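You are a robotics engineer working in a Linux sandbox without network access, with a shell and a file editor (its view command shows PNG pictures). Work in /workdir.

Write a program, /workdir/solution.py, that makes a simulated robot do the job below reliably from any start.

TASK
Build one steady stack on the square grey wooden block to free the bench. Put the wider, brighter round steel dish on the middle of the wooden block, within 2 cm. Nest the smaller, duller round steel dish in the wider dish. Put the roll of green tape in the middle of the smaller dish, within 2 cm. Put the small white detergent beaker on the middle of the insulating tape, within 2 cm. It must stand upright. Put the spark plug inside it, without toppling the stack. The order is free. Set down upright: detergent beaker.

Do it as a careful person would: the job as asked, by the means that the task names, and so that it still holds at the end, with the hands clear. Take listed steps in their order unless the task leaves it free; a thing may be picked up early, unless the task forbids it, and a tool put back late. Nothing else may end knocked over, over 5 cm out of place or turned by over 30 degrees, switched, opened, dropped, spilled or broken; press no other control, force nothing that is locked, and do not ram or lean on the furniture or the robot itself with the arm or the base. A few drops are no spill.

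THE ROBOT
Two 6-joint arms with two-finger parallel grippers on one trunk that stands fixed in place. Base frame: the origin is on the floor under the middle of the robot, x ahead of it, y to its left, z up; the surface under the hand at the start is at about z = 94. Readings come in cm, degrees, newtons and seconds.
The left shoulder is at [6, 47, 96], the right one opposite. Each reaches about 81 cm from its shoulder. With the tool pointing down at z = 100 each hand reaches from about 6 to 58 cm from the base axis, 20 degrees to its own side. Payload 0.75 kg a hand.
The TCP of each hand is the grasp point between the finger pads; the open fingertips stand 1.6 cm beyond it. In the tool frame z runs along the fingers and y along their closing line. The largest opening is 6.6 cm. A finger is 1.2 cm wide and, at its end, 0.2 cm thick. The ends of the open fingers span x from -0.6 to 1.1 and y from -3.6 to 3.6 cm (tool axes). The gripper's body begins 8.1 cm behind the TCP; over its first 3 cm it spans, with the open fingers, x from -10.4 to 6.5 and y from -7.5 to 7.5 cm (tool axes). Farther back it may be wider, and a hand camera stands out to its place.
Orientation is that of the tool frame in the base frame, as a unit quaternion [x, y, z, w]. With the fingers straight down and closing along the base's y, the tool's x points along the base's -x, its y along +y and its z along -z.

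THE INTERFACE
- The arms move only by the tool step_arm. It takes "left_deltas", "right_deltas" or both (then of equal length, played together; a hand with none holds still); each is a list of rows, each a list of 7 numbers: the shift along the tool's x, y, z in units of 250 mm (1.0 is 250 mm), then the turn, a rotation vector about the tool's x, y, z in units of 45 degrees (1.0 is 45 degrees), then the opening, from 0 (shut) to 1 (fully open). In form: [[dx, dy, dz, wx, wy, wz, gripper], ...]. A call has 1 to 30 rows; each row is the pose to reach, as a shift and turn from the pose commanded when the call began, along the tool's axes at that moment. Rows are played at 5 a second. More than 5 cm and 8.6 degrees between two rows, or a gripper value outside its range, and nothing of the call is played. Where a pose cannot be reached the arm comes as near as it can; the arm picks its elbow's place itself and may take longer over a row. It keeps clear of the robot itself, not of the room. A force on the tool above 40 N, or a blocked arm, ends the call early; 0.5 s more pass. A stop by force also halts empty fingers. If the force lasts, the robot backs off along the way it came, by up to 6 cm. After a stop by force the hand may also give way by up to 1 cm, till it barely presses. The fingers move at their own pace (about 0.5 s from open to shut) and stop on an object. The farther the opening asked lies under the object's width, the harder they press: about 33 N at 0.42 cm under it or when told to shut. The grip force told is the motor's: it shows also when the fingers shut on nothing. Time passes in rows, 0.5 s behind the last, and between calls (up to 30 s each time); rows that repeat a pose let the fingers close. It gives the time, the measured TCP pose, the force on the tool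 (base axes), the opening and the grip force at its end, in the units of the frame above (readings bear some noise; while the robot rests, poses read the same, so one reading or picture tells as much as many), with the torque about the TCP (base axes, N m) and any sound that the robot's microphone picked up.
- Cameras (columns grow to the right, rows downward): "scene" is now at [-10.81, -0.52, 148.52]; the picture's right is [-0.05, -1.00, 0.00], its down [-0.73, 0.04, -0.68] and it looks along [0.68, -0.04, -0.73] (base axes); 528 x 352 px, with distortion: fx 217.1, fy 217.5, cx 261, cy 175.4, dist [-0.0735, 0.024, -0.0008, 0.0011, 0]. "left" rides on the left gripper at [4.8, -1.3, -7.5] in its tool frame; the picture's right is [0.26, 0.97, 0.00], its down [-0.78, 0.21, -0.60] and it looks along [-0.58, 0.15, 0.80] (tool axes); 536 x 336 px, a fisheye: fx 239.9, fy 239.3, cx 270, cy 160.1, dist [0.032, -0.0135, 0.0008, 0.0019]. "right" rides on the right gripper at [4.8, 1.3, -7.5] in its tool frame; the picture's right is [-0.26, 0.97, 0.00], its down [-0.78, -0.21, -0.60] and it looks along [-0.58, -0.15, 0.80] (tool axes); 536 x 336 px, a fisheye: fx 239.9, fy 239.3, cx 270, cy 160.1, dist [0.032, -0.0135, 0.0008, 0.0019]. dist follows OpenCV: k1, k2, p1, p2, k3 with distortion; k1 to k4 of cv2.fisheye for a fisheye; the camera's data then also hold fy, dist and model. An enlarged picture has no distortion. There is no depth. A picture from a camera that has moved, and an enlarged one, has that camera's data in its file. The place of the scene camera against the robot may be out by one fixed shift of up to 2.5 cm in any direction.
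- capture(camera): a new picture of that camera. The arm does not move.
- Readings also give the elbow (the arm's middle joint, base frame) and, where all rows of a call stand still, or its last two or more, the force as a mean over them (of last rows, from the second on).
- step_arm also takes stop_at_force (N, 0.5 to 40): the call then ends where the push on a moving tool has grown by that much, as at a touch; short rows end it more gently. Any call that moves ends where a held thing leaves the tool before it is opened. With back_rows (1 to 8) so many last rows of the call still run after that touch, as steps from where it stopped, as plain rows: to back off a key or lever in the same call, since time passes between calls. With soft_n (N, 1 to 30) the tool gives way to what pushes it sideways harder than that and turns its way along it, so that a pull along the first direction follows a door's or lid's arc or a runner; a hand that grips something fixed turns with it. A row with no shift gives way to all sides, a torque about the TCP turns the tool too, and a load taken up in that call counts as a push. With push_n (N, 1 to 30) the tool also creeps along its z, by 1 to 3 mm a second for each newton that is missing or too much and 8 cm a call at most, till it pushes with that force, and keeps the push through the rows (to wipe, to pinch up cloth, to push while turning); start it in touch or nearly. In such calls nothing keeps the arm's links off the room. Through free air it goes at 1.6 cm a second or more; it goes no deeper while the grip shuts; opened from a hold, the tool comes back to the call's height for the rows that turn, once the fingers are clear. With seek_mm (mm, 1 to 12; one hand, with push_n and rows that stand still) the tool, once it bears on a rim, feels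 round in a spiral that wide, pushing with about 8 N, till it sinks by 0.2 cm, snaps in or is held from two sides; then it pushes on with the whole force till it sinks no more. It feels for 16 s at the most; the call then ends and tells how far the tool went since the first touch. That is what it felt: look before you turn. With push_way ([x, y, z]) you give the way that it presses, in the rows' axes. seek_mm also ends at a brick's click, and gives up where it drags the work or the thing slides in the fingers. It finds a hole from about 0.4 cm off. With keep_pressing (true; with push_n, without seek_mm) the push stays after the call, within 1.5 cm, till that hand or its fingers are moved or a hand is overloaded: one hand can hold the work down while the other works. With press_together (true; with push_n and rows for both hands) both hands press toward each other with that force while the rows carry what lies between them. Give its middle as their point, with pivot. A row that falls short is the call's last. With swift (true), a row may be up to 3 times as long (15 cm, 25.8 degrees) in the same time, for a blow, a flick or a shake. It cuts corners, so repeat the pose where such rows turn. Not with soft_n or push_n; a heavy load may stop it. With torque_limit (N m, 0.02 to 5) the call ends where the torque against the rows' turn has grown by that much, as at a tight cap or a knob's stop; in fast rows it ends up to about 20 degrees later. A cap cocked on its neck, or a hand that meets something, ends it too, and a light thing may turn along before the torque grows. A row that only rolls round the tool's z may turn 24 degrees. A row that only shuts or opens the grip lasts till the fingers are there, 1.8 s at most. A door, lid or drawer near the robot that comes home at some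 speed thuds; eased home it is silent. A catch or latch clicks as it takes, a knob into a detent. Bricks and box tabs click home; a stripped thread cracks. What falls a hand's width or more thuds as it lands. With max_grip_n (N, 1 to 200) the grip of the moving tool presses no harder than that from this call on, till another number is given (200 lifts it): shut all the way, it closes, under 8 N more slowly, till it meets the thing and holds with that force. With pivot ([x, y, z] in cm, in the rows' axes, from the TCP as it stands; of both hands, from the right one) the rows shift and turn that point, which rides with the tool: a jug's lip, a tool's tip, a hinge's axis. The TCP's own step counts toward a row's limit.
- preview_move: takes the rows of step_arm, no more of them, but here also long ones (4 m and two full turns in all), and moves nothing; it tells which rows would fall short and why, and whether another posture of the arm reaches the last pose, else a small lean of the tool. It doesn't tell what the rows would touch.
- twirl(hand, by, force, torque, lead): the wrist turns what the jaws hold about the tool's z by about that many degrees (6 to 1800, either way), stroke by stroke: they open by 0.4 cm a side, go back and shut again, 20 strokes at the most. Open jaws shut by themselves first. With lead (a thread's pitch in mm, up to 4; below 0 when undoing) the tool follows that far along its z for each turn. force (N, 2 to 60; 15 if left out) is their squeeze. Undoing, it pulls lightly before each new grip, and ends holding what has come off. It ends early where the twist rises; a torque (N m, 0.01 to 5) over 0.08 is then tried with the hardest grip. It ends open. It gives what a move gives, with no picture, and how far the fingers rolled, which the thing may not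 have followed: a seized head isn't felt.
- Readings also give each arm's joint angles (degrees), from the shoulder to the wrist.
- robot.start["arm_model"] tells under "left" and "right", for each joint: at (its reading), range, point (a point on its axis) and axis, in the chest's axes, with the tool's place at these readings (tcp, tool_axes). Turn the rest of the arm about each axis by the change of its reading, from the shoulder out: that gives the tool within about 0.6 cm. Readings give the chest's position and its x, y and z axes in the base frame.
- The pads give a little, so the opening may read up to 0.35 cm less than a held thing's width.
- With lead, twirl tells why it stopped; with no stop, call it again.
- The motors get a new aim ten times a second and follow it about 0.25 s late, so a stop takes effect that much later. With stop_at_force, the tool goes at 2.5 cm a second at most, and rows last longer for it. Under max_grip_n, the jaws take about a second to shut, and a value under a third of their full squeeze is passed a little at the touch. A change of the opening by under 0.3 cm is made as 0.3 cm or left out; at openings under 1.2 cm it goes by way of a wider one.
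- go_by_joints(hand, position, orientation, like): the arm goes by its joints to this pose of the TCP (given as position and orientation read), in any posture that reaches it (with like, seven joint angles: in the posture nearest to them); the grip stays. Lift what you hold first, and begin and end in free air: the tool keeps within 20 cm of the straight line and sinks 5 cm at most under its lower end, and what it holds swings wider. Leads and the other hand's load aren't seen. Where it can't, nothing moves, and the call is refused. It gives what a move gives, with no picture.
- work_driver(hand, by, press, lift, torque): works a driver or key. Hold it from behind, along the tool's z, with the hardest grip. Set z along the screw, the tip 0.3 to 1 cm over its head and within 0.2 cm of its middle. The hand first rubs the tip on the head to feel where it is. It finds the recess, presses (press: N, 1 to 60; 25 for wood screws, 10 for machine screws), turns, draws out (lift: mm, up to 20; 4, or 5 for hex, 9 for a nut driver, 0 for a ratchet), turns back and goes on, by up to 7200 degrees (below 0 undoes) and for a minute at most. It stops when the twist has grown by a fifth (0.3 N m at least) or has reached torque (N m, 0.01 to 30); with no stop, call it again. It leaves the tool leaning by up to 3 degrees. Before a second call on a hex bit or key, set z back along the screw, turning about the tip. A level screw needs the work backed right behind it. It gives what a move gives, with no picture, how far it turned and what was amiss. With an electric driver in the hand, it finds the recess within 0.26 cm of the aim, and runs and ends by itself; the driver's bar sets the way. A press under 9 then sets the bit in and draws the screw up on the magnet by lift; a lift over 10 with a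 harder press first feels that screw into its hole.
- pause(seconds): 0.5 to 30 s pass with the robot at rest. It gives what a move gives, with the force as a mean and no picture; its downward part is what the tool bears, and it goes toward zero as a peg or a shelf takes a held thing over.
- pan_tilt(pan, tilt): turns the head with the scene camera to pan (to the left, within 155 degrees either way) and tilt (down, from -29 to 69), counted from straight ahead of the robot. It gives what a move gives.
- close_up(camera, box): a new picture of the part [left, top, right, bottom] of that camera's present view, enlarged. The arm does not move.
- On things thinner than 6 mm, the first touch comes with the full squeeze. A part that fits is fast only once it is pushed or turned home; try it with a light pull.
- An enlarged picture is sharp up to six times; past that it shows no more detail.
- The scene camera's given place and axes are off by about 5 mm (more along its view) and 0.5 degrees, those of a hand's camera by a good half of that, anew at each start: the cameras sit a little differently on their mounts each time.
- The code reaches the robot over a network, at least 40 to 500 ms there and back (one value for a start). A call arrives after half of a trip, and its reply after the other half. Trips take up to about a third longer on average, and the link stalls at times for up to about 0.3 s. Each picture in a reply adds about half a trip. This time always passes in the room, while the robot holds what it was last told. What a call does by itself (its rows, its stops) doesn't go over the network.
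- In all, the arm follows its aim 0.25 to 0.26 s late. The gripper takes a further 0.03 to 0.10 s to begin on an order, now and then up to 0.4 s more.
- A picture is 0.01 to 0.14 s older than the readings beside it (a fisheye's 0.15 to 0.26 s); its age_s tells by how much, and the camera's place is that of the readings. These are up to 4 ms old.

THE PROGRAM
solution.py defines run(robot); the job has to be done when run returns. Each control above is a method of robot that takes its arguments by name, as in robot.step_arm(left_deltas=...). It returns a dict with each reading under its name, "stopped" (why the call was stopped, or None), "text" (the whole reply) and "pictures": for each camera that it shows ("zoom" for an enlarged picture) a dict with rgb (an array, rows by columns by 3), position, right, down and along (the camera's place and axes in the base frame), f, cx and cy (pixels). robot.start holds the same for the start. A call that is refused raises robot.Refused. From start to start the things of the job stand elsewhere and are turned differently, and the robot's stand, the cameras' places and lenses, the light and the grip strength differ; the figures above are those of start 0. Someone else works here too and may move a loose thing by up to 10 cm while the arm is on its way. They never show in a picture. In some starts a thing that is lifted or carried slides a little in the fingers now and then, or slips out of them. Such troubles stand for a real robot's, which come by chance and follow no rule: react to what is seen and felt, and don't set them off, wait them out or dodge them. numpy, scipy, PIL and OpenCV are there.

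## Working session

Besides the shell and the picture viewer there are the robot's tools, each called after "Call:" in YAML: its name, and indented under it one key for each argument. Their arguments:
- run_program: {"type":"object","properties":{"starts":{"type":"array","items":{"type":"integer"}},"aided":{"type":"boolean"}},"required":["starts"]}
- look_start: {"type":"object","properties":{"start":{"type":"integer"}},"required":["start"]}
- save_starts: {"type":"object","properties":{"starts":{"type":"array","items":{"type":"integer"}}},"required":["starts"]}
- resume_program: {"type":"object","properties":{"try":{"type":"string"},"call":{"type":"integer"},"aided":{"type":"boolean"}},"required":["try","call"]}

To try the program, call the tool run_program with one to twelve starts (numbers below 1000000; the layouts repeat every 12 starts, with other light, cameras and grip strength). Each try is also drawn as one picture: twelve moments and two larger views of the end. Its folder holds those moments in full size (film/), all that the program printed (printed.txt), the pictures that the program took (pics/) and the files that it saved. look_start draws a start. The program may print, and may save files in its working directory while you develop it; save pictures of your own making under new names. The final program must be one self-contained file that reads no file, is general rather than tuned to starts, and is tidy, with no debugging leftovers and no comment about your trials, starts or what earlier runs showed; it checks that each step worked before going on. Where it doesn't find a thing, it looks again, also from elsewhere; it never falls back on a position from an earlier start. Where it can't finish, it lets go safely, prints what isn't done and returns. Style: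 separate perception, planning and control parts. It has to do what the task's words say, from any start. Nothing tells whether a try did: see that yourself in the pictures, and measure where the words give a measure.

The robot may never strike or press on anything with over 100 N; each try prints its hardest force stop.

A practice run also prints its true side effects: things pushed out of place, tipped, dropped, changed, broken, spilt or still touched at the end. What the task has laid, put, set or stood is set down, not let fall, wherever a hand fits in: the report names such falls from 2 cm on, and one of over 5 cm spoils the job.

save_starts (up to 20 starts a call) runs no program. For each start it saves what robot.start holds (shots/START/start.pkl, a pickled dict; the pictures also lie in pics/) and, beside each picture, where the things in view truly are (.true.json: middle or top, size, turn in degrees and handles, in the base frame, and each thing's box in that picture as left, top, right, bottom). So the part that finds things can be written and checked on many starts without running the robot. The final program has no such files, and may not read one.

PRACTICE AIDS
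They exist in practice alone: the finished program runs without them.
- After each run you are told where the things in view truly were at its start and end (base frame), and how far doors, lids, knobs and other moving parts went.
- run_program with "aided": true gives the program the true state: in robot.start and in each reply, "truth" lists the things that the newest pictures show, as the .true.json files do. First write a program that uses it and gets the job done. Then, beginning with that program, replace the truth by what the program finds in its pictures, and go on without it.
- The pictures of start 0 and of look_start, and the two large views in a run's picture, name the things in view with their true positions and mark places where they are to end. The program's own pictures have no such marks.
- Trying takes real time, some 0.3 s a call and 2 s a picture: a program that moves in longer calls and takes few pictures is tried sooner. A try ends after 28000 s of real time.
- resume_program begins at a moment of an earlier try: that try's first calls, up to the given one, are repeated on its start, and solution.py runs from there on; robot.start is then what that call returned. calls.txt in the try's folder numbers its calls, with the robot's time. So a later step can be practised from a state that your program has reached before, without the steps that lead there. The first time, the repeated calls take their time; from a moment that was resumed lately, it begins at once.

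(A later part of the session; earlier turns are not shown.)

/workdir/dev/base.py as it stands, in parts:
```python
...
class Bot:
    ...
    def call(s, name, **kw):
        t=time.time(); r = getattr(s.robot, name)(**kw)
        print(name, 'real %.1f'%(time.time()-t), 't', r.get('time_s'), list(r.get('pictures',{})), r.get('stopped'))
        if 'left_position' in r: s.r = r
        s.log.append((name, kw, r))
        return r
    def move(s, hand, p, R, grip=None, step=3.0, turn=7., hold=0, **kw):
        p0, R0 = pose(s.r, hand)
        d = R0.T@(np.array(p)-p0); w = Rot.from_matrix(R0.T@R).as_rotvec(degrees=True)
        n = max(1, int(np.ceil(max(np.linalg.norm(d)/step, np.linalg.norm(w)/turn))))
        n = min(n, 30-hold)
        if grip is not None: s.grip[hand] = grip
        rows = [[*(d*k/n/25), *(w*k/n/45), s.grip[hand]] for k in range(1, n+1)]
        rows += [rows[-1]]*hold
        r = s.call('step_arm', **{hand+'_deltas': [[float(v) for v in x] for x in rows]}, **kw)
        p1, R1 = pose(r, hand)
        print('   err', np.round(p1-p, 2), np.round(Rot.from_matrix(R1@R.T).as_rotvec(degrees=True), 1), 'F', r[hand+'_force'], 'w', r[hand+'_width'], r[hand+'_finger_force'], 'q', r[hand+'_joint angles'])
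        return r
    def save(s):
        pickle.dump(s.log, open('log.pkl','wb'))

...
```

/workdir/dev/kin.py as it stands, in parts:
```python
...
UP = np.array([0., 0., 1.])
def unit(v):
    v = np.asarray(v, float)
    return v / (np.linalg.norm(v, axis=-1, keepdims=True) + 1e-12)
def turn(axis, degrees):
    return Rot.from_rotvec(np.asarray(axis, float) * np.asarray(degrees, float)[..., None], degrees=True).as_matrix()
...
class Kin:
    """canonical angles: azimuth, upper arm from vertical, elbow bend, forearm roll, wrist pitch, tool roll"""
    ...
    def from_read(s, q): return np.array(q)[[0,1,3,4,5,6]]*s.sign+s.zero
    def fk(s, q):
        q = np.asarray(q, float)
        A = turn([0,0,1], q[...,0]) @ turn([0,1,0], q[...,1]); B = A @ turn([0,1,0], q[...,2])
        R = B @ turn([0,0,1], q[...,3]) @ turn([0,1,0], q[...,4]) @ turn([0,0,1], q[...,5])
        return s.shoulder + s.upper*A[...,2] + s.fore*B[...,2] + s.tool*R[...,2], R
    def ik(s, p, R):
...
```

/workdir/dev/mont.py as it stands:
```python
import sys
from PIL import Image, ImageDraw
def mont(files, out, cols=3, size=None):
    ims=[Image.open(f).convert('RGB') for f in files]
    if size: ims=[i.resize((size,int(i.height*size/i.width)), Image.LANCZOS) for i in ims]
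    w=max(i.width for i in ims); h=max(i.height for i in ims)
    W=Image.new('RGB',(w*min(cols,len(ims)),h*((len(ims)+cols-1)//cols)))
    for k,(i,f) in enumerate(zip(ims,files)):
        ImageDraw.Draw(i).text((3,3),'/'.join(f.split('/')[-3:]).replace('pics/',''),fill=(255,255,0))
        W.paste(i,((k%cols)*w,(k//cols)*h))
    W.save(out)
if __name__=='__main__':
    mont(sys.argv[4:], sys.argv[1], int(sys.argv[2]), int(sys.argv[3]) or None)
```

```bash
cd /workdir; head -38 runs/004_start9/printed.txt | cut -c1-120; ls runs/004_start9/pics | grep png | tr '\n' ' '; python3 dev/mont.py /tmp/m0.png 4 0 $(ls runs/004_start9/pics/*_zoom.png | tail -4) $(ls runs/004_start9/pics/*_left.png | tail -4) $(ls runs/004_start9/pics/*_zoom.png | sed -n 7,10p); python3 -c "
from PIL import Image
i=Image.open('/tmp/m0.png'); i.resize((i.width*3//4,i.height*3//4),Image.LANCZOS).save('/tmp/m0.png')"; for f in $(ls runs/004_start9/pics/*_zoom.json | sed -n 7,8p); do cat $f; echo; done
```

```text
l [ 25  60 118] err [-0.42 -0.24 -0.11] dq [ 0.2 -0.5  0.7 -0.1  0.7  0.2] F [-8.1, -5.5, -10.5] [-0.3, 0.29, 0.02] w 6.
l [ 40.5  19.9 110.7] err [-0.3   0.32 -0.22] dq [ 0.1 -0.4  0.8 -0.2  0.4 -0.3] F [-13.2, 13.5, -12.1] [-0.31, -0.19, -
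l [ 41.4  18.1 109.8] err [-0.16  0.27 -0.3 ] dq [ 0.  -0.5  1.4 -0.1 -0.5  0.3] F [-13.3, 16.3, -12.0] [-0.31, -0.13, -
l [ 37.2  19.  108. ] err [ 0.1  -0.17 -1.22] dq [-0.4  1.6  0.1  0.6  0.4 -0.7] F [12.1, -12.7, 6.5] [0.36, 0.21, 0.06]
l [ 38.   21.8 110.8] err [-0.18  0.13 -0.29] dq [-0.1 -0.3  1.   0.  -0.2  0.6] F [-12.6, 9.8, -10.9] [-0.13, -0.35, -0
l [ 41.8  14.5 106.3] err [-0.15  0.21 -0.25] dq [-0.1 -0.4  1.2  0.4 -0.2 -0.4] F [-20.5, 17.5, -12.0] [-0.06, -0.27, 0
l [ 42.7  17.9 110. ] err [ 0.15 -0.25 -1.44] dq [-0.4  1.9 -0.3  0.6  0.8 -0.4] F [14.1, -13.8, 9.3] [0.3, 0.24, 0.06] 
l [ 42.8  16.5 107.4] err [-0.15  0.27 -0.32] dq [ 0.2 -0.4  1.2  0.1 -0.3 -0.4] F [-15.9, 13.3, -10.4] [-0.31, -0.18, -
l [ 34.7  17.4 109.2] err [ 0.23 -0.12 -1.22] dq [0.1 1.5 0.1 0.  0.2 0.3] F [14.5, -11.5, 8.6] [0.21, 0.35, -0.09] w 6.
l [ 44.   15.4 108.9] err [-0.35  0.24 -0.31] dq [-0.2 -0.4  1.   0.2  0.3 -0.2] F [-15.7, 14.6, -9.8] [0.19, 0.36, 0.03
l [ 33.2  16.2 107.2] err [ 0.05 -0.01 -0.23] dq [-0.2  0.   0.4  0.4 -0.3  0.4] F [4.3, -3.3, 4.0] [-0.18, -0.28, -0.08
l [ 42.6  19.3 107.9] err [-0.24  0.11 -0.3 ] dq [-0.1 -0.5  1.3  0.4 -0.5 -0.4] F [-20.2, 11.3, -11.0] [-0.09, -0.38, 0
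l [ 40.1  16.2 108.1] err [-0.11  0.23 -0.3 ] dq [ 0.2 -0.1  0.7  0.1  0.2 -0.4] F [-11.7, 10.8, -7.5] [-0.05, 0.12, 0.0
l [ 33.4  17.9 110.3] err [ 0.41 -0.15 -1.15] dq [ 0.2  1.8 -0.3 -0.1  0.2  0.5] F [14.8, -13.3, 8.4] [-0.16, -0.09, -0.
l [ 40.6  13.1 107.2] err [-0.25  0.15 -0.06] dq [-0.3 -0.3  0.3  0.6  0.4 -0.7] F [-2.0, 1.6, 4.1] [0.34, 0.2, -0.02] w
l [ 38.3  20.  107.9] err [-0.27  0.   -0.26] dq [-0.3 -0.3  0.9  0.  -0.3  0.2] F [-13.1, 11.3, -10.1] [-0.31, -0.19, -
l [ 41.8  22.7 107.8] err [ 0.14 -0.22 -1.26] dq [-0.4  1.8 -0.2  0.6  0.4 -0.4] F [15.4, -10.5, 6.5] [0.25, 0.22, 0.0] 
l [ 35.  25. 108.] err [ 0.45 -0.21 -0.91] dq [ 0.2  1.6 -0.2  0.  -0.2  0.3] F [14.8, -10.4, 4.7] [-0.32, -0.19, -0.03]
small steps
l [ 35.   25.  107.7] err [ 0.21 -0.08 -0.87] dq [ 0.1  1.4 -0.2  0.1  0.4  0.1] F [13.9, -10.5, 6.9] [0.11, 0.33, 0.0] 
l [ 35.   25.  107.4] err [ 0.22 -0.09 -0.85] dq [ 0.1  1.5 -0.2  0.1  0.4  0.1] F [14.0, -9.7, 8.1] [0.16, 0.36, -0.07]
l [ 35.   25.  107.1] err [ 0.22 -0.08 -0.93] dq [ 0.1  1.5 -0.1  0.1  0.3  0.1] F [14.9, -10.6, 6.6] [0.14, 0.35, -0.05
l [ 35.   25.  106.8] err [ 0.2  -0.05 -0.89] dq [ 0.1  1.5 -0.1  0.1  0.3  0.1] F [15.2, -10.2, 5.8] [0.17, 0.36, -0.02
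l [ 35.   25.  106.5] err [ 0.18 -0.04 -0.9 ] dq [ 0.1  1.4 -0.1  0.1  0.3  0.1] F [16.0, -10.3, 6.5] [0.16, 0.42, -0.04
l [ 35.   25.  106.2] err [ 0.16 -0.01 -0.89] dq [ 0.1  1.4 -0.   0.1  0.3  0.1] F [15.4, -10.2, 6.5] [0.17, 0.37, -0.06
l [ 35.   25.  105.9] err [ 0.13 -0.05 -0.83] dq [-0.   1.4 -0.1  0.1  0.3 -0. ] F [13.2, -10.4, 6.6] [0.15, 0.42, 0.01]
l [ 35.   25.  105.6] err [ 0.11 -0.06 -0.82] dq [-0.   1.4 -0.2  0.1  0.4 -0. ] F [13.7, -10.3, 6.5] [0.11, 0.37, 0.02]
l [ 35.   25.  105.9] err [ 0.1  -0.05 -1.17] dq [-0.   1.4  0.5  0.1 -0.3 -0. ] F [7.8, -5.0, -2.0] [-0.28, -0.25, -0.0
l [ 35.   25.  106.2] err [-0.03  0.07 -1.46] dq [-0.   1.4  1.1  0.1 -0.2 -0. ] F [0.4, -0.7, -9.2] [-0.29, -0.24, -0.0
l [ 35.   25.  106.5] err [ 0.02  0.04 -1.36] dq [-0.   1.4  0.9  0.1 -0.2 -0. ] F [-0.8, 0.9, -10.4] [-0.3, -0.25, -0.0
l [ 35.   25.  106.8] err [-0.02  0.05 -1.38] dq [-0.   1.4  1.   0.1 -0.2 -0. ] F [-0.7, -0.7, -9.1] [-0.33, -0.25, -0.
l [ 35.   25.  107.1] err [ 0.02  0.01 -1.35] dq [-0.   1.4  0.9  0.1 -0.2 -0. ] F [-0.4, -0.4, -9.5] [-0.31, -0.25, 0.0
l [ 35.   25.  107.4] err [-0.03  0.05 -1.41] dq [-0.   1.3  1.1  0.1 -0.2 -0. ] F [0.2, 0.9, -9.5] [-0.32, -0.27, -0.03
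l [ 35.   25.  107.7] err [-0.01  0.03 -1.38] dq [-0.   1.2  1.1  0.1 -0.3 -0. ] F [-0.3, 1.1, -9.7] [-0.31, -0.24, 0.02
l [ 35.  25. 108.] err [-0.03  0.07 -1.43] dq [-0.   1.2  1.3  0.1 -0.3 -0. ] F [0.7, 1.4, -9.2] [-0.3, -0.22, -0.01] w 
l [ 35.3  25.  108. ] err [-0.2   0.   -1.13] dq [-0.2  0.7  1.2  0.1 -0.2 -0.2] F [-4.5, 1.4, -7.9] [-0.27, -0.19, 0.01
l [ 35.6  25.  108. ] err [-0.23  0.06 -0.79] dq [-0.2  0.3  1.1  0.1 -0.2 -0.3] F [-7.1, 4.4, -9.8] [-0.32, -0.25, 0.04
l [ 35.9  25.  108. ] err [-0.33  0.06 -0.43] dq [-0.3 -0.2  1.   0.1 -0.2 -0.3] F [-10.7, 6.7, -9.3] [-0.37, -0.22, 0.0
000_left.png 000_right.png 000_scene.png 003_scene.png 004_zoom.png 005_zoom.png 006_zoom.png 007_zoom.png 008_zoom.png 009_zoom.png 012_left.png 013_zoom.png 015_left.png 016_zoom.png 019_left.png 020_zoom.png 022_left.png 024_zoom.png 026_left.png 027_zoom.png 030_left.png 031_zoom.png 033_left.png 034_zoom.png 037_left.png 038_zoom.png 041_left.png 042_zoom.png 045_left.png 046_zoom.png 048_left.png 050_zoom.png 052_left.png 053_zoom.png 056_left.png 057_zoom.png 059_left.png 060_zoom.png 063_left.png 064_zoom.png 066_left.png 068_zoom.png 113_zoom.png 114_left.png 116_zoom.png 118_left.png 120_zoom.png 121_left.png 124_zoom.png 125_left.png {"position": [33.84, 21.69, 116.93], "right": [0.3527, 0.9282, 0.1186], "down": [0.5897, -0.3189, 0.7419], "along": [0.7265, -0.1917, -0.6598], "f": 181.9, "cx": 267.8, "cy": 286.2, "age_s": 0.181}
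{"position": [35.18, 14.99, 115.48], "right": [-0.4043, 0.9103, 0.0891], "down": [0.5943, 0.1873, 0.7821], "along": [0.6952, 0.3692, -0.6167], "f": 311.8, "cx": 267.8, "cy": 365.7, "age_s": 0.211}
```

View /tmp/m0.png

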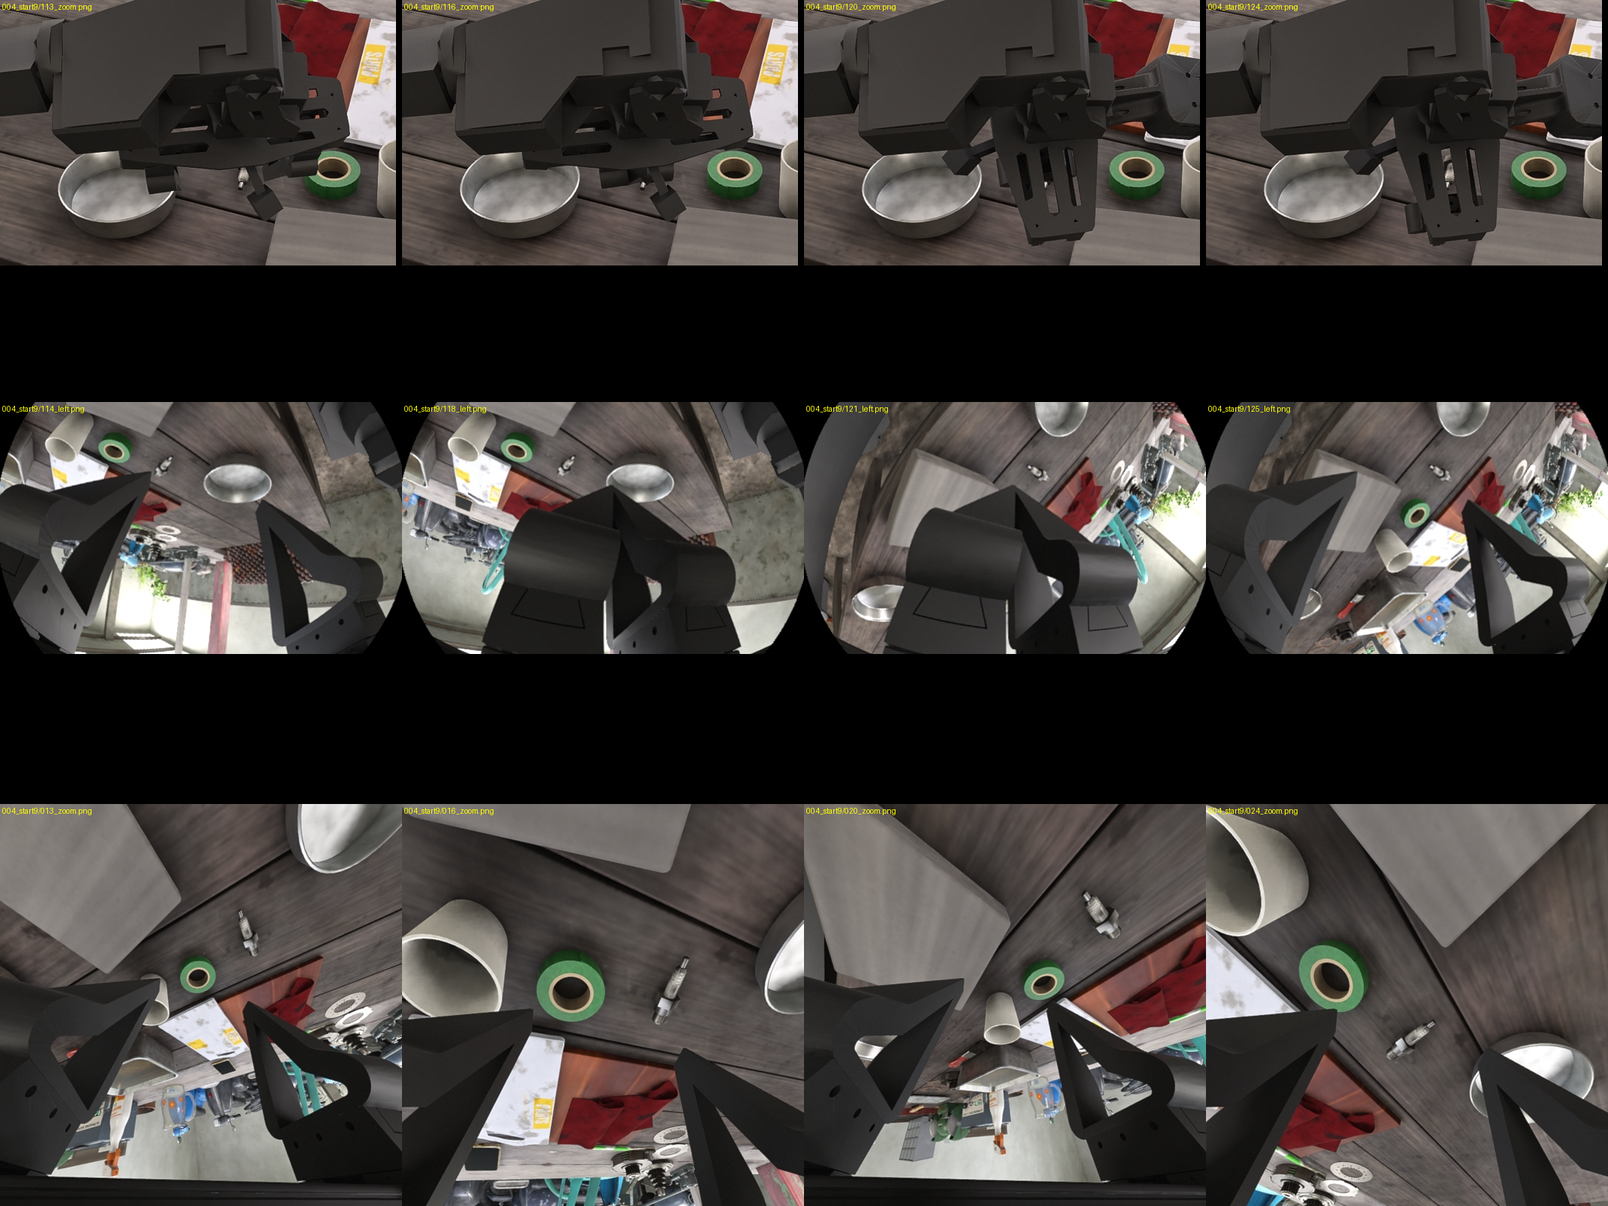

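```bash
cd /workdir; cat > dev/vis.py <<'EOF'
import numpy as np, cv2, pickle, json, copy
from scipy.spatial.transform import Rotation as Rot
from kin import *
np.set_printoptions(precision=2, suppress=True, linewidth=180)
def rot(v): return Rot.from_rotvec(v, degrees=True).as_matrix()
class View:
    def __init__(s, pic):
        s.pic = pic
        s.rgb = cv2.GaussianBlur(pic['rgb'].astype(np.float32), (0,0), 0.7)
        s.pos = np.array(pic['position'], float)
        u,_,vt = np.linalg.svd(np.stack([pic['right'], pic['down'], pic['along']], 1)); s.axes = u@vt
        s.f = np.array([pic['f'], pic.get('fy', pic['f'])]); s.c = np.array([pic['cx'], pic['cy']])
        s.model = pic.get('model'); s.dist = pic.get('dist')
    def moved(s, x, about=None):
        o = copy.copy(s); R = rot(x[3:6]); about = s.pos if about is None else about
        o.pos = about + R@(s.pos-about) + x[:3]; o.axes = R@s.axes
        return o
    def project(s, P):
        C = (P - s.pos) @ s.axes; x,y,z = C[...,0],C[...,1],C[...,2]
        if s.model == 'fisheye':
            r = np.hypot(x,y)+1e-9; t = np.arctan2(r,z); k = s.dist; t2=t*t
            g = t*(1+t2*(k[0]+t2*(k[1]+t2*(k[2]+t2*k[3]))))/r
            a,b = x*g,y*g
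        else:
            z=np.maximum(z,1e-3); a,b = x/z,y/z
            if s.dist is not None:
                k1,k2,p1,p2,k3 = s.dist; r2=a*a+b*b; g=1+r2*(k1+r2*(k2+r2*k3))
                a,b = a*g+2*p1*a*b+p2*(r2+2*a*a), b*g+p1*(r2+2*b*b)+2*p2*a*b
        return np.stack([a,b],-1)*s.f+s.c
    def sample(s, uv, img=None):
        img = s.rgb if img is None else img
        sh = uv.shape[:-1]; m = uv.reshape(sh[0],-1,2).astype(np.float32)
        return cv2.remap(img, m, None, cv2.INTER_LINEAR, borderMode=cv2.BORDER_REPLICATE).reshape(sh+img.shape[2:])
def ring(c, r, n=90):
    a = np.arange(n)*2*np.pi/n; o = np.stack([np.cos(a),np.sin(a),0*a],1)
    return np.array(c)+r*o, np.stack([-o[:,1],o[:,0],0*a],1), o
def load(run):
    log = pickle.load(open(f'/workdir/runs/{run}/log.pkl','rb'))
    T={}
    for e in log:
        for t in e[2].get('truth',[]): T.setdefault(t['name'],t)
    return log,T
def draw(view, P, img=None, col=(255,0,0), k=1):
    if img is None: img = cv2.resize(view.pic['rgb'],None,fx=k,fy=k,interpolation=cv2.INTER_CUBIC)
    for u,v in (view.project(P)+.5)*k-.5:
        if 0<=u<img.shape[1] and 0<=v<img.shape[0]: cv2.circle(img,(int(round(u*16)),int(round(v*16))),12,col,-1,cv2.LINE_AA,4)
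    return img
def save(img,f): cv2.imwrite(f,img[...,::-1])
def grid(ims,cols):
    h=max(i.shape[0] for i in ims); w=max(i.shape[1] for i in ims)
    W=np.zeros((h*((len(ims)+cols-1)//cols),w*cols,3),np.uint8)
    for k,i in enumerate(ims): W[k//cols*h:k//cols*h+i.shape[0],k%cols*w:k%cols*w+i.shape[1]]=i
    return W
EOF
cat > dev/t1.py <<'EOF'
from vis import *
from scipy.optimize import minimize
ims=[]
for run in ['004_start9','004_start4']:
    log,T=load(run)
    Z=[View(e[2]['pictures']['zoom']) for e in log if e[0]=='close_up' and e[1]['camera']=='scene'][:6]
    names=['wood offcut','steel parts dish','oil dish','insulating tape','beaker of detergent','spark plug']
    rings={1:[(7.45,4.2)],2:[(6.33,3.5)],3:[(3.05,1.9),(1.97,1.9),(1.65,1.9)],4:[(2.87,7.5)]}
    for i,rr in rings.items():
        v=Z[i]; c=np.array(T[names[i]]['centre']); c[2]=94
        g=np.log(v.rgb+15); gm=np.sqrt((cv2.Sobel(g,-1,1,0)**2+cv2.Sobel(g,-1,0,1)**2).sum(2))
        gm=np.minimum(gm,1.5)
        def sc(x,G):
            return -np.mean([v.sample(v.project(ring(c+[x[0],x[1],h],r*x[2],120)[0])[None],G).mean() for r,h in rr])
        G=cv2.GaussianBlur(gm,(0,0),3)
        best=min(((sc([a,b,1],G),a,b) for a in np.arange(-3,3,.2) for b in np.arange(-3,3,.2)))
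        x=np.array([best[1],best[2],1])
        for sg in [2,0.7]:
            G=cv2.GaussianBlur(gm,(0,0),sg)
            x=minimize(sc,x,args=(G,),method='Nelder-Mead',options=dict(initial_simplex=x+np.vstack([np.zeros(3),np.diag([.05,.05,.01])]))).x
        print(run,names[i],np.round(x,3).tolist())
        img=None
        extra={1:[(6.1,0.2),(6.2,0)],2:[(5.5,.2),(5.8,0)],3:[(3.05,0)],4:[(2.4,0)]}[i]
        for r,h in rr: img=draw(v,ring(c+[x[0],x[1],h],r*x[2],60)[0],img,k=1.5)
        for r,h in extra: img=draw(v,ring(c+[x[0],x[1],h],r*x[2],60)[0],img,(0,255,255),k=1.5)
        ims.append(img)
save(grid(ims[:4],2),'/tmp/m0.png')
EOF
cd dev; python3 t1.py
```

```text
004_start9 steel parts dish [0.4, -0.981, 0.987]
004_start9 oil dish [0.009, -2.131, 0.983]
004_start9 insulating tape [-0.098, -1.581, 1.003]
004_start9 beaker of detergent [-0.104, -1.384, 0.908]
004_start4 steel parts dish [1.216, 0.774, 0.994]
004_start4 oil dish [1.299, 0.256, 0.997]
004_start4 insulating tape [1.129, 0.399, 1.013]
004_start4 beaker of detergent [1.025, 0.523, 0.917]
```

View /tmp/m0.png

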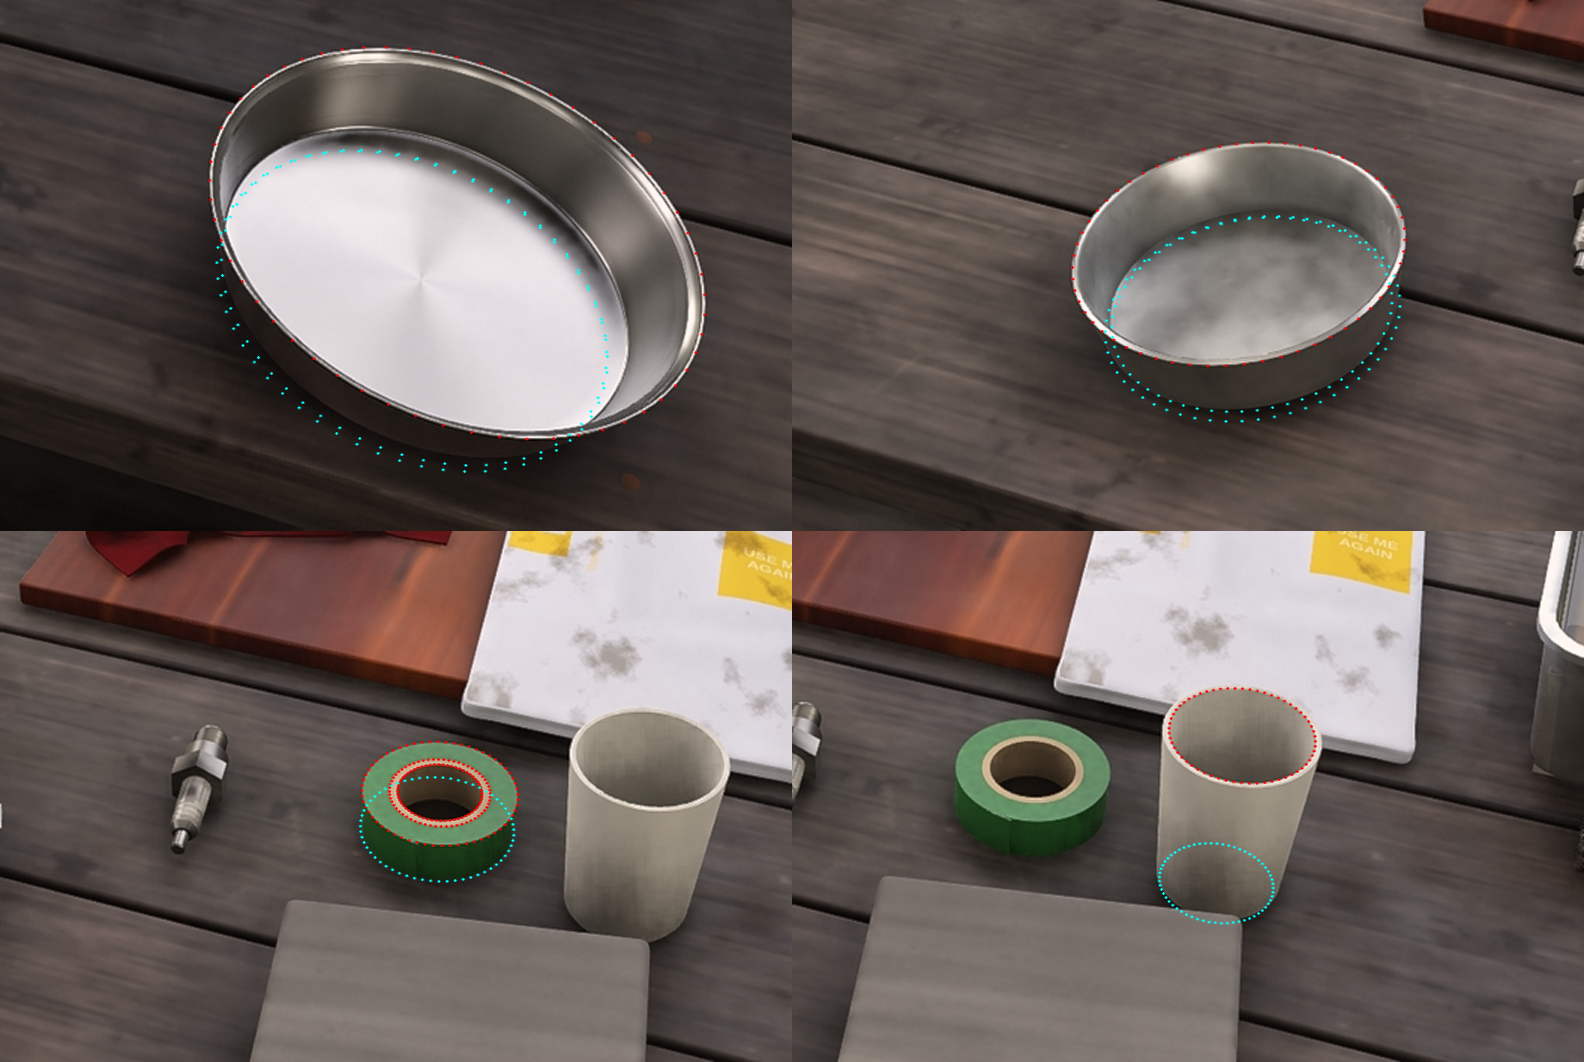

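```bash
cd /workdir/dev; cat >> vis.py <<'EOF'

def block_edges(c, yaw, eye, n=16):
    R = turn([0,0,1], yaw); P=[];Tn=[]
    c=np.array(c); s=np.linspace(-5.8,5.8,n)[:,None]; 
    for k in range(4):
        o = R@turn([0,0,1],90*k)@[1,0,0]; t=np.cross(UP,o)
        front = (eye-(c+6.5*o))@o>0
        if front: P.append(c+6.45*o+s*t+[0,0,0.05])
        else: P.append(c+6.42*o+s*t+[0,0,4.92])
        Tn.append(np.tile(t,(n,1)))
    return np.vstack(P), np.vstack(Tn)
def normals(view,P,Tn):
    uv=view.project(P); t=unit(view.project(P+.02*Tn)-uv)
    return uv, np.stack([t[:,1],-t[:,0]],1)
def edges(view,P,Tn,reach,mask=None):
    uv,n=normals(view,P,Tn)
    s=np.arange(-reach-1,reach+1.01,.5)
    prof=view.sample(uv[:,None]+s[None,:,None]*n[:,None], np.sqrt(view.rgb))
    g=np.linalg.norm(prof[:,2:]-prof[:,:-2],axis=2); s=s[1:-1]
    w=np.minimum(g,2+.1*g)*np.exp(-.5*(s/(reach*.8))**2)
    peak=np.zeros_like(g,bool); peak[:,1:-1]=(g[:,1:-1]>=g[:,2:])&(g[:,1:-1]>g[:,:-2])
    i=np.clip(np.argmax(w*peak,1),1,len(s)-2); a=np.arange(len(P))
    d=.5*(g[a,i-1]-g[a,i+1])/(g[a,i-1]-2*g[a,i]+g[a,i+1]-1e-6)
    off=s[i]+.5*np.clip(d,-1,1); st=g[a,i]*peak[a,i]
    H,W=view.rgb.shape[:2]
    ok=(uv[:,0]>3)&(uv[:,0]<W-4)&(uv[:,1]>3)&(uv[:,1]<H-4)&((P-view.pos)@view.axes[:,2]>1)
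    if mask is not None: ok&=view.sample(uv[None],mask)[0]>.5
    return uv+off[:,None]*n,n,np.clip(st/.5,0,1)*ok,ok
EOF
cat > t2.py <<'EOF'
from vis import *
import sys, itertools
def model(T,eye):
    P=[];Tn=[]
    def add(n,r,h,k):
        c=np.array(T[n]['centre']); c[2]=94+h; a=ring(c,r,k); P.append(a[0]);Tn.append(a[1])
    add('insulating tape',3.08,1.9,40);add('insulating tape',1.99,1.9,30);add('insulating tape',1.67,1.9,30)
    add('beaker of detergent',2.63,7.5,40); add('oil dish',6.25,3.5,60); add('steel parts dish',7.35,4.2,60)
    c=np.array(T['wood offcut']['centre']);c[2]=94
    a=block_edges(c,T['wood offcut']['yaw'],eye);P.append(a[0]);Tn.append(a[1])
    return np.vstack(P),np.vstack(Tn)
def register(v,T,mask,tcp):
    P,Tn=model(T,v.pos)
    g=np.sqrt(v.rgb); gx=cv2.Sobel(g,-1,1,0)/8; gy=cv2.Sobel(g,-1,0,1)/8
    m=np.sqrt((gx**2+gy**2).sum(2)); th=.5*np.arctan2(2*(gx*gy).sum(2),(gx**2-gy**2).sum(2))
    a=np.minimum(m/.4,1)*mask; F=cv2.GaussianBlur(np.dstack([a*np.cos(2*th),a*np.sin(2*th)]),(0,0),3)
    res=[]
    for r in itertools.product(np.arange(-8,8.1,1.33),repeat=3):
        w=v.moved(np.r_[0,0,0,r],tcp); uv,n=normals(w,P[::2],Tn[::2]); f=w.sample(uv[None],F)[0]
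        ins=(uv>0).all(1)&(uv<535).all(1)
        res.append((np.sum((f[:,0]*(n[:,0]**2-n[:,1]**2)+f[:,1]*2*n[:,0]*n[:,1])*ins),r))
    res.sort(reverse=True); out=[]
    for _,r in res[:6]:
        x=np.r_[0,0,0,r]
        for reach in [12,8,6,4,3,2,2]:
            w=v.moved(x,tcp); e,n,wt,ok=edges(w,P,Tn,reach,mask)
            for it in range(3):
                f=lambda x:((v.moved(x,tcp).project(P)-e)*n).sum(1)
                r0=f(x); J=np.stack([(f(x+d*1e-3)-r0)/1e-3 for d in np.eye(6)],1)
                W=wt/(1+(r0/(reach*.3))**2); pr=np.diag([1,1,1,.05,.05,.05])*reach
                x=x-np.linalg.solve(J.T@(J*W[:,None])+pr,J.T@(W*r0)+pr@x)
        out.append(((wt*(abs(r0)<1)).sum(),ok.sum(),x))
    return max(out,key=lambda o:o[0])
if __name__=='__main__':
  for run in sys.argv[1:]:
    log,T=load(run); k=Kin(pickle.load(open('/workdir/shots/9/start.pkl','rb')),'left')
    rows=[];last=None
    for e in log:
        if e[0]=='step_arm': last=e[2]
        if e[0]=='close_up' and e[1]['camera']=='left': rows.append((View(e[2]['pictures']['zoom']),last,e[1]['box'][0]))
    masks={}
    for b in (60,120):
        st=np.array([v.rgb.max(2) for v,_,bb in rows if bb==b]); 
        masks[b]=1-cv2.dilate((np.percentile(st,70,axis=0)<56).astype(np.uint8),np.ones((9,9),np.uint8)).astype(np.float32); masks[b][:230]=1
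    ims=[];data=[]
    for v,r,b in rows:
        tcp=np.array(r['left_position']); s,n,x=register(v,T,masks[b],tcp)
        q=k.from_read(r['left_joint angles']); p,R=k.fk(q)
        dq=k.ik(p+x[:3],rot(x[3:])@R)[0]-q
        print('%3d/%3d'%(s,n),x,'q',q.round(0),'dq',dq)
        data.append((q,x,s,n,r))
        ims.append(cv2.resize(draw(v.moved(x,tcp),model(T,v.pos)[0]),(400,400)))
    pickle.dump(data,open(f'/tmp/{run}.pkl','wb'))
    save(grid(ims[:12],4),f'/tmp/m0.png')
EOF
python3 t2.py 004_start4 004_start9
```

```text
161/198 [-0.09  0.23  0.24 -3.6   1.14  2.74] q [-40.  29.  48.  10.  95.  -2.] dq [ 1.53 -1.14  1.01 -3.29 -0.97 -2.17]
115/155 [-0.15  0.42  0.01 -3.23  1.11  1.73] q [-43.  41.  31.  16. 107. -46.] dq [ 1.49 -2.07  2.96 -3.4  -1.87 -1.8 ]
184/215 [ 0.19 -0.12  0.4  -3.13  2.57  3.09] q [-41.  19.  69.   2.  77.  18.] dq [ 1.58  0.5  -1.45 -3.6   0.95 -1.72]
144/168 [-0.41  0.04 -0.02 -2.02  1.3   2.22] q [-38.  23.  55.   5.  95. -82.] dq [ 0.71 -0.8   1.07 -2.2  -0.34 -1.99]
162/190 [ 0.88 -0.11  0.44 -3.1   4.8   2.5 ] q [-37.  24.  58.   1.  75.  23.] dq [ 2.41  3.49 -6.33 -4.97  4.92 -1.14]
180/220 [ 0.49 -0.16  0.11 -4.08  3.5   2.43] q [-38.  40.  35.   1.  98.  60.] dq [ 2.25  1.98 -3.49 -5.39  1.83 -1.65]
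166/205 [-0.4   0.25  0.36 -3.05  2.66  2.62] q [ -40.   22.   63.   -7.   86. -102.] dq [ 1.63 -1.12  1.22 -3.82 -0.16 -1.39]
165/194 [ 0.42 -0.05  0.13 -4.27  3.36  2.71] q [-40.  42.  30.   6.  98.  56.] dq [ 2.24  1.78 -3.56 -5.33  1.84 -2.14]
 76/100 [-0.25  0.38  0.04 -2.34  1.6   1.77] q [ -52.   40.   38.   16.  116. -101.] dq [ 1.28 -1.51  1.87 -3.18 -0.89 -1.45]
141/160 [ 0.63 -0.04  0.3  -2.04  3.05  2.51] q [-31.  42.  32. -10. 107.   2.] dq [ 1.65  3.61 -6.41 -3.8   3.94 -2.83]
201/229 [ 0.53 -0.2   0.24 -2.76  2.9   2.64] q [-38.  43.  28.  -5. 109.  39.] dq [ 1.77  2.84 -5.15 -4.38  2.7  -2.67]
157/181 [-0.08  0.2   0.31 -2.33  2.42  2.16] q [-41.  26.  53.  -5. 100. -68.] dq [ 1.66 -0.28  0.05 -3.39  0.43 -1.2 ]
157/216 [ 0.42  0.14  0.52 -3.09  2.93  3.27] q [-38.  28.  56. -12.  75.  13.] dq [ 1.71  0.4  -1.07 -3.49  0.68 -2.25]
124/166 [ 0.19 -0.5   0.55 -0.6   2.62  3.3 ] q [-37.  30.  51.  -1.  98. -21.] dq [ 0.53  2.78 -5.33 -2.06  4.18 -3.28]
142/184 [-0.06  0.35  0.5  -3.72  1.39  3.16] q [-29.  24.  62.  -7.  81. -18.] dq [ 1.82 -1.16  1.16 -3.59 -0.79 -1.5 ]
149/168 [ 0.33  0.45  0.35 -3.15  2.57  2.49] q [-40.  35.  44.  -3. 113. -56.] dq [ 2.59 -0.11 -0.29 -4.32  0.35 -0.8 ]
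164/187 [ 0.07 -0.14 -0.01  2.24 -0.63 -2.81] q [-43.  21.  59.  11.  92.  -5.] dq [-0.87  0.64 -0.7   1.78  0.66  2.46]
138/161 [ 0.31 -0.05 -0.06  2.11  0.16 -2.88] q [-46.  31.  47.  16. 101. -51.] dq [-0.33  1.19 -1.45  1.44  1.    3.29]
166/193 [ 0.22 -0.22 -0.02  2.8  -0.34 -3.51] q [-44.  13.  77.   4.  75.  14.] dq [-0.7   1.54 -2.04  1.48  1.98  3.08]
153/172 [ 0.6  -0.12 -0.01  3.    0.35 -3.34] q [-41.  16.  65.   6.  93. -84.] dq [-0.42  2.42 -3.16  1.76  2.6   3.54]
188/196 [ 0.31  0.04 -0.15  1.23 -0.06 -3.43] q [-41.  42.  33.  -3. 109. -70.] dq [-0.24  1.67 -2.57  1.31  1.81  3.45]
138/148 [ 0.44 -0.44 -0.19  4.02  0.54 -4.18] q [-40.  18.  68.   2.  72.  20.] dq [-0.62  3.15 -4.5   1.3   4.14  4.15]
186/219 [ 0.36  0.1  -0.32  0.68  0.79 -3.25] q [-40.  31.  51.   2.  92.  58.] dq [ 0.53  1.22 -1.32 -0.38  1.07  3.77]
118/133 [ 0.35  0.03 -0.11  2.29 -0.93 -3.67] q [ -43.   15.   71.   -6.   83. -105.] dq [-0.46  1.28 -1.65  1.74  1.55  3.26]
170/195 [ 0.31 -0.07 -0.3   1.97  0.54 -3.29] q [-43.  32.  46.   7.  92.  53.] dq [-0.03  1.74 -2.24  0.56  1.8   3.66]
102/111 [ 0.32  0.15  0.09  1.54  0.35 -3.37] q [ -55.   32.   50.   15.  112. -106.] dq [-0.19  0.58 -0.72  1.65  0.68  3.84]
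189/196 [ 0.17  0.01 -0.17  0.59 -0.47 -3.51] q [-33.  32.  48.  -9. 100.   2.] dq [-0.2   0.7  -0.84  0.76  0.6   3.39]
162/203 [ 0.47  0.03 -0.13  0.58  1.25 -3.21] q [-40.  33.  46.  -5. 102.  37.] dq [ 0.51  2.25 -3.26 -0.31  2.62  3.46]
172/175 [ 0.37  0.05 -0.12  1.39 -0.56 -3.62] q [-44.  19.  63.  -5.  96. -71.] dq [-0.23  1.06 -1.29  1.32  1.05  3.52]
118/153 [ 0.29 -0.06 -0.11  1.95 -0.11 -4.22] q [-40.  21.  67. -10.  72.  11.] dq [ 0.18  1.85 -2.81  0.14  2.9   4.19]
194/198 [ 0.15 -0.09 -0.11  1.56 -0.68 -3.22] q [-40.  22.  62.  -0.  94. -24.] dq [-0.7   0.7  -0.77  1.57  0.54  2.69]
109/129 [ 0.21 -0.35 -0.06  3.05 -0.52 -3.04] q [-32.  17.  72.  -6.  78. -19.] dq [-1.34  1.7  -2.44  2.5   2.08  1.63]
```

View /tmp/m0.png

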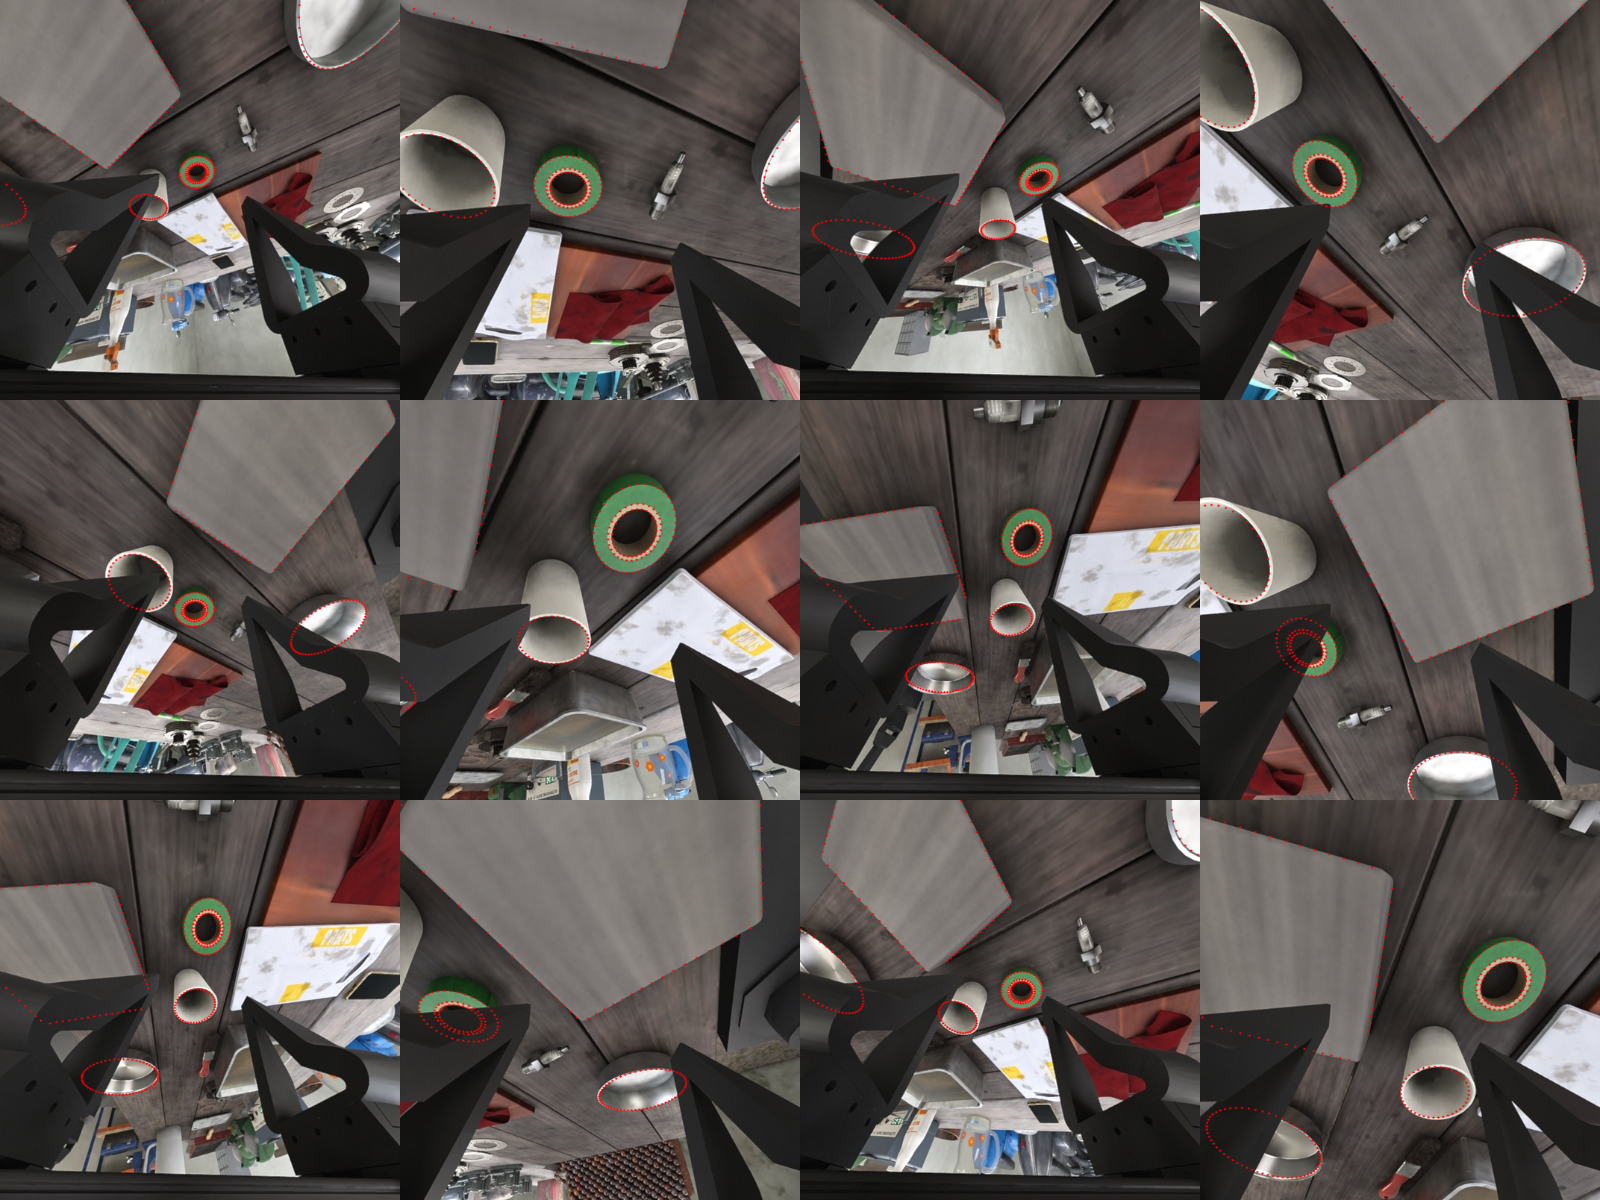

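```bash
cd /workdir/dev; cat > t3.py <<'EOF'
from vis import *
k=Kin(pickle.load(open('/workdir/shots/9/start.pkl','rb')),'left')
def jac(q):
    p,R=k.fk(q); J=[]
    for d in np.eye(6):
        p1,R1=k.fk(q+d*.01); J.append(np.r_[p1-p,Rot.from_matrix(R1@R.T).as_rotvec(degrees=True)]/.01)
    return np.array(J).T,p,R
def skew(v): return np.array([[0,-v[2],v[1]],[v[2],0,-v[0]],[-v[1],v[0],0]])
for run in ['004_start4','004_start9']:
    D=pickle.load(open(f'/tmp/{run}.pkl','rb'))
    W=np.array([1/.07]*3+[1/.25]*3)
    def blocks(q):
        J,p,R=jac(q); Z=np.zeros((3,3))
        b={}
        b['joint']=J
        b['toolT']=np.vstack([R,Z]); b['toolR']=np.vstack([Z,R])
        b['worldT']=np.vstack([np.eye(3),Z]); b['worldR']=np.vstack([Z,np.eye(3)])
        A=turn([0,0,1],q[0]); b['azR']=np.vstack([Z,A]); b['azT']=np.vstack([A,Z])
        b['baseR']=np.vstack([-skew(p-k.shoulder)*np.pi/180,np.eye(3)])
        b['gain']=J*(q-[-40,30,50,0,90,0])/50
        B=A@turn([0,1,0],q[1]+q[2]); b['foreR']=np.vstack([Z,B])
        b['sin']=np.hstack([J*np.sin(np.radians(q)),J*np.cos(np.radians(q))])
        return b
    for combo in [('joint','toolT'),('toolT','toolR'),('joint','toolT','toolR'),('toolT','worldT','worldR'),('toolT','toolR','worldT','worldR'),('toolT','toolR','azT','azR'),('joint','toolT','toolR','worldT','baseR'),('joint','toolT','toolR','worldT','baseR','gain')]:
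        A=[np.hstack([blocks(q)[c] for c in combo])*W[:,None] for q,*_ in D]; y=[x*W for _,x,*_ in D]
        res=[]
        for i in range(len(D)):
            a=np.vstack(A[:i]+A[i+1:]); b=np.concatenate(y[:i]+y[i+1:])
            th=np.linalg.solve(a.T@a+np.eye(a.shape[1])*.1,a.T@b); res.append((y[i]-A[i]@th)/W)
        print(run,combo,np.sqrt(np.mean(np.square(res),0)))
        if len(combo)<=4: print('      ',th)
EOF
python3 t3.py
```

```text
004_start4 ('joint', 'toolT') [0.24 0.24 0.11 0.88 0.94 0.42]
       [ 1.29  0.35 -0.59 -3.62  0.37 -2.14 -0.14  0.43 -0.25]
004_start4 ('toolT', 'toolR') [0.26 0.26 0.21 2.19 2.17 0.7 ]
       [-0.14  0.31 -0.24  2.22  0.27 -3.12]
004_start4 ('joint', 'toolT', 'toolR') [0.24 0.24 0.11 0.97 0.82 0.43]
       [ 1.25  0.61 -0.92 -3.52  0.77 -1.09 -0.15  0.43 -0.3   0.29 -0.49 -1.09]
004_start4 ('toolT', 'worldT', 'worldR') [0.26 0.26 0.22 0.93 1.03 0.49]
       [-0.06  0.4   0.08  0.01 -0.16  0.34 -2.89  2.49  2.59]
004_start4 ('toolT', 'toolR', 'worldT', 'worldR') [0.26 0.26 0.22 0.93 0.83 0.48]
       [-0.06  0.4   0.08  0.14 -0.65 -2.82  0.01 -0.16  0.34 -2.33  2.65 -0.12]
004_start4 ('toolT', 'toolR', 'azT', 'azR') [0.26 0.26 0.22 1.   0.83 0.49]
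       [-0.06  0.4   0.09  0.18 -0.48 -3.45  0.1  -0.12  0.35 -3.34  0.5  -0.73]
004_start4 ('joint', 'toolT', 'toolR', 'worldT', 'baseR') [0.25 0.24 0.12 0.96 0.85 0.43]
004_start4 ('joint', 'toolT', 'toolR', 'worldT', 'baseR', 'gain') [0.27 0.24 0.11 0.99 0.92 0.31]
004_start9 ('joint', 'toolT') [0.17 0.15 0.07 0.7  0.7  0.39]
       [-0.21  1.35 -1.83  1.06  1.64  3.48 -0.06 -0.06  0.04]
004_start9 ('toolT', 'toolR') [0.25 0.18 0.1  1.38 1.2  0.51]
       [-0.21  0.01  0.15 -0.56  0.16  3.62]
004_start9 ('joint', 'toolT', 'toolR') [0.18 0.16 0.08 0.75 0.56 0.36]
       [-0.24  1.59 -2.14  1.15  2.04  1.73 -0.06 -0.06  0.01  0.36 -0.47  1.73]
004_start9 ('toolT', 'worldT', 'worldR') [0.15 0.15 0.11 1.   0.64 0.4 ]
       [-0.03 -0.06  0.25  0.29  0.    0.13  1.86  0.01 -3.43]
004_start9 ('toolT', 'toolR', 'worldT', 'worldR') [0.15 0.15 0.11 0.8  0.62 0.46]
       [-0.03 -0.06  0.25  0.43 -0.45  3.29  0.29  0.    0.13  1.9   0.33 -0.17]
004_start9 ('toolT', 'toolR', 'azT', 'azR') [0.15 0.16 0.11 0.78 0.59 0.46]
       [-0.04 -0.06  0.3   0.38 -0.45  3.57  0.2   0.19  0.17  1.14  1.5   0.09]
004_start9 ('joint', 'toolT', 'toolR', 'worldT', 'baseR') [0.17 0.15 0.08 0.78 0.58 0.37]
004_start9 ('joint', 'toolT', 'toolR', 'worldT', 'baseR', 'gain') [0.18 0.17 0.08 0.67 0.59 0.38]
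```

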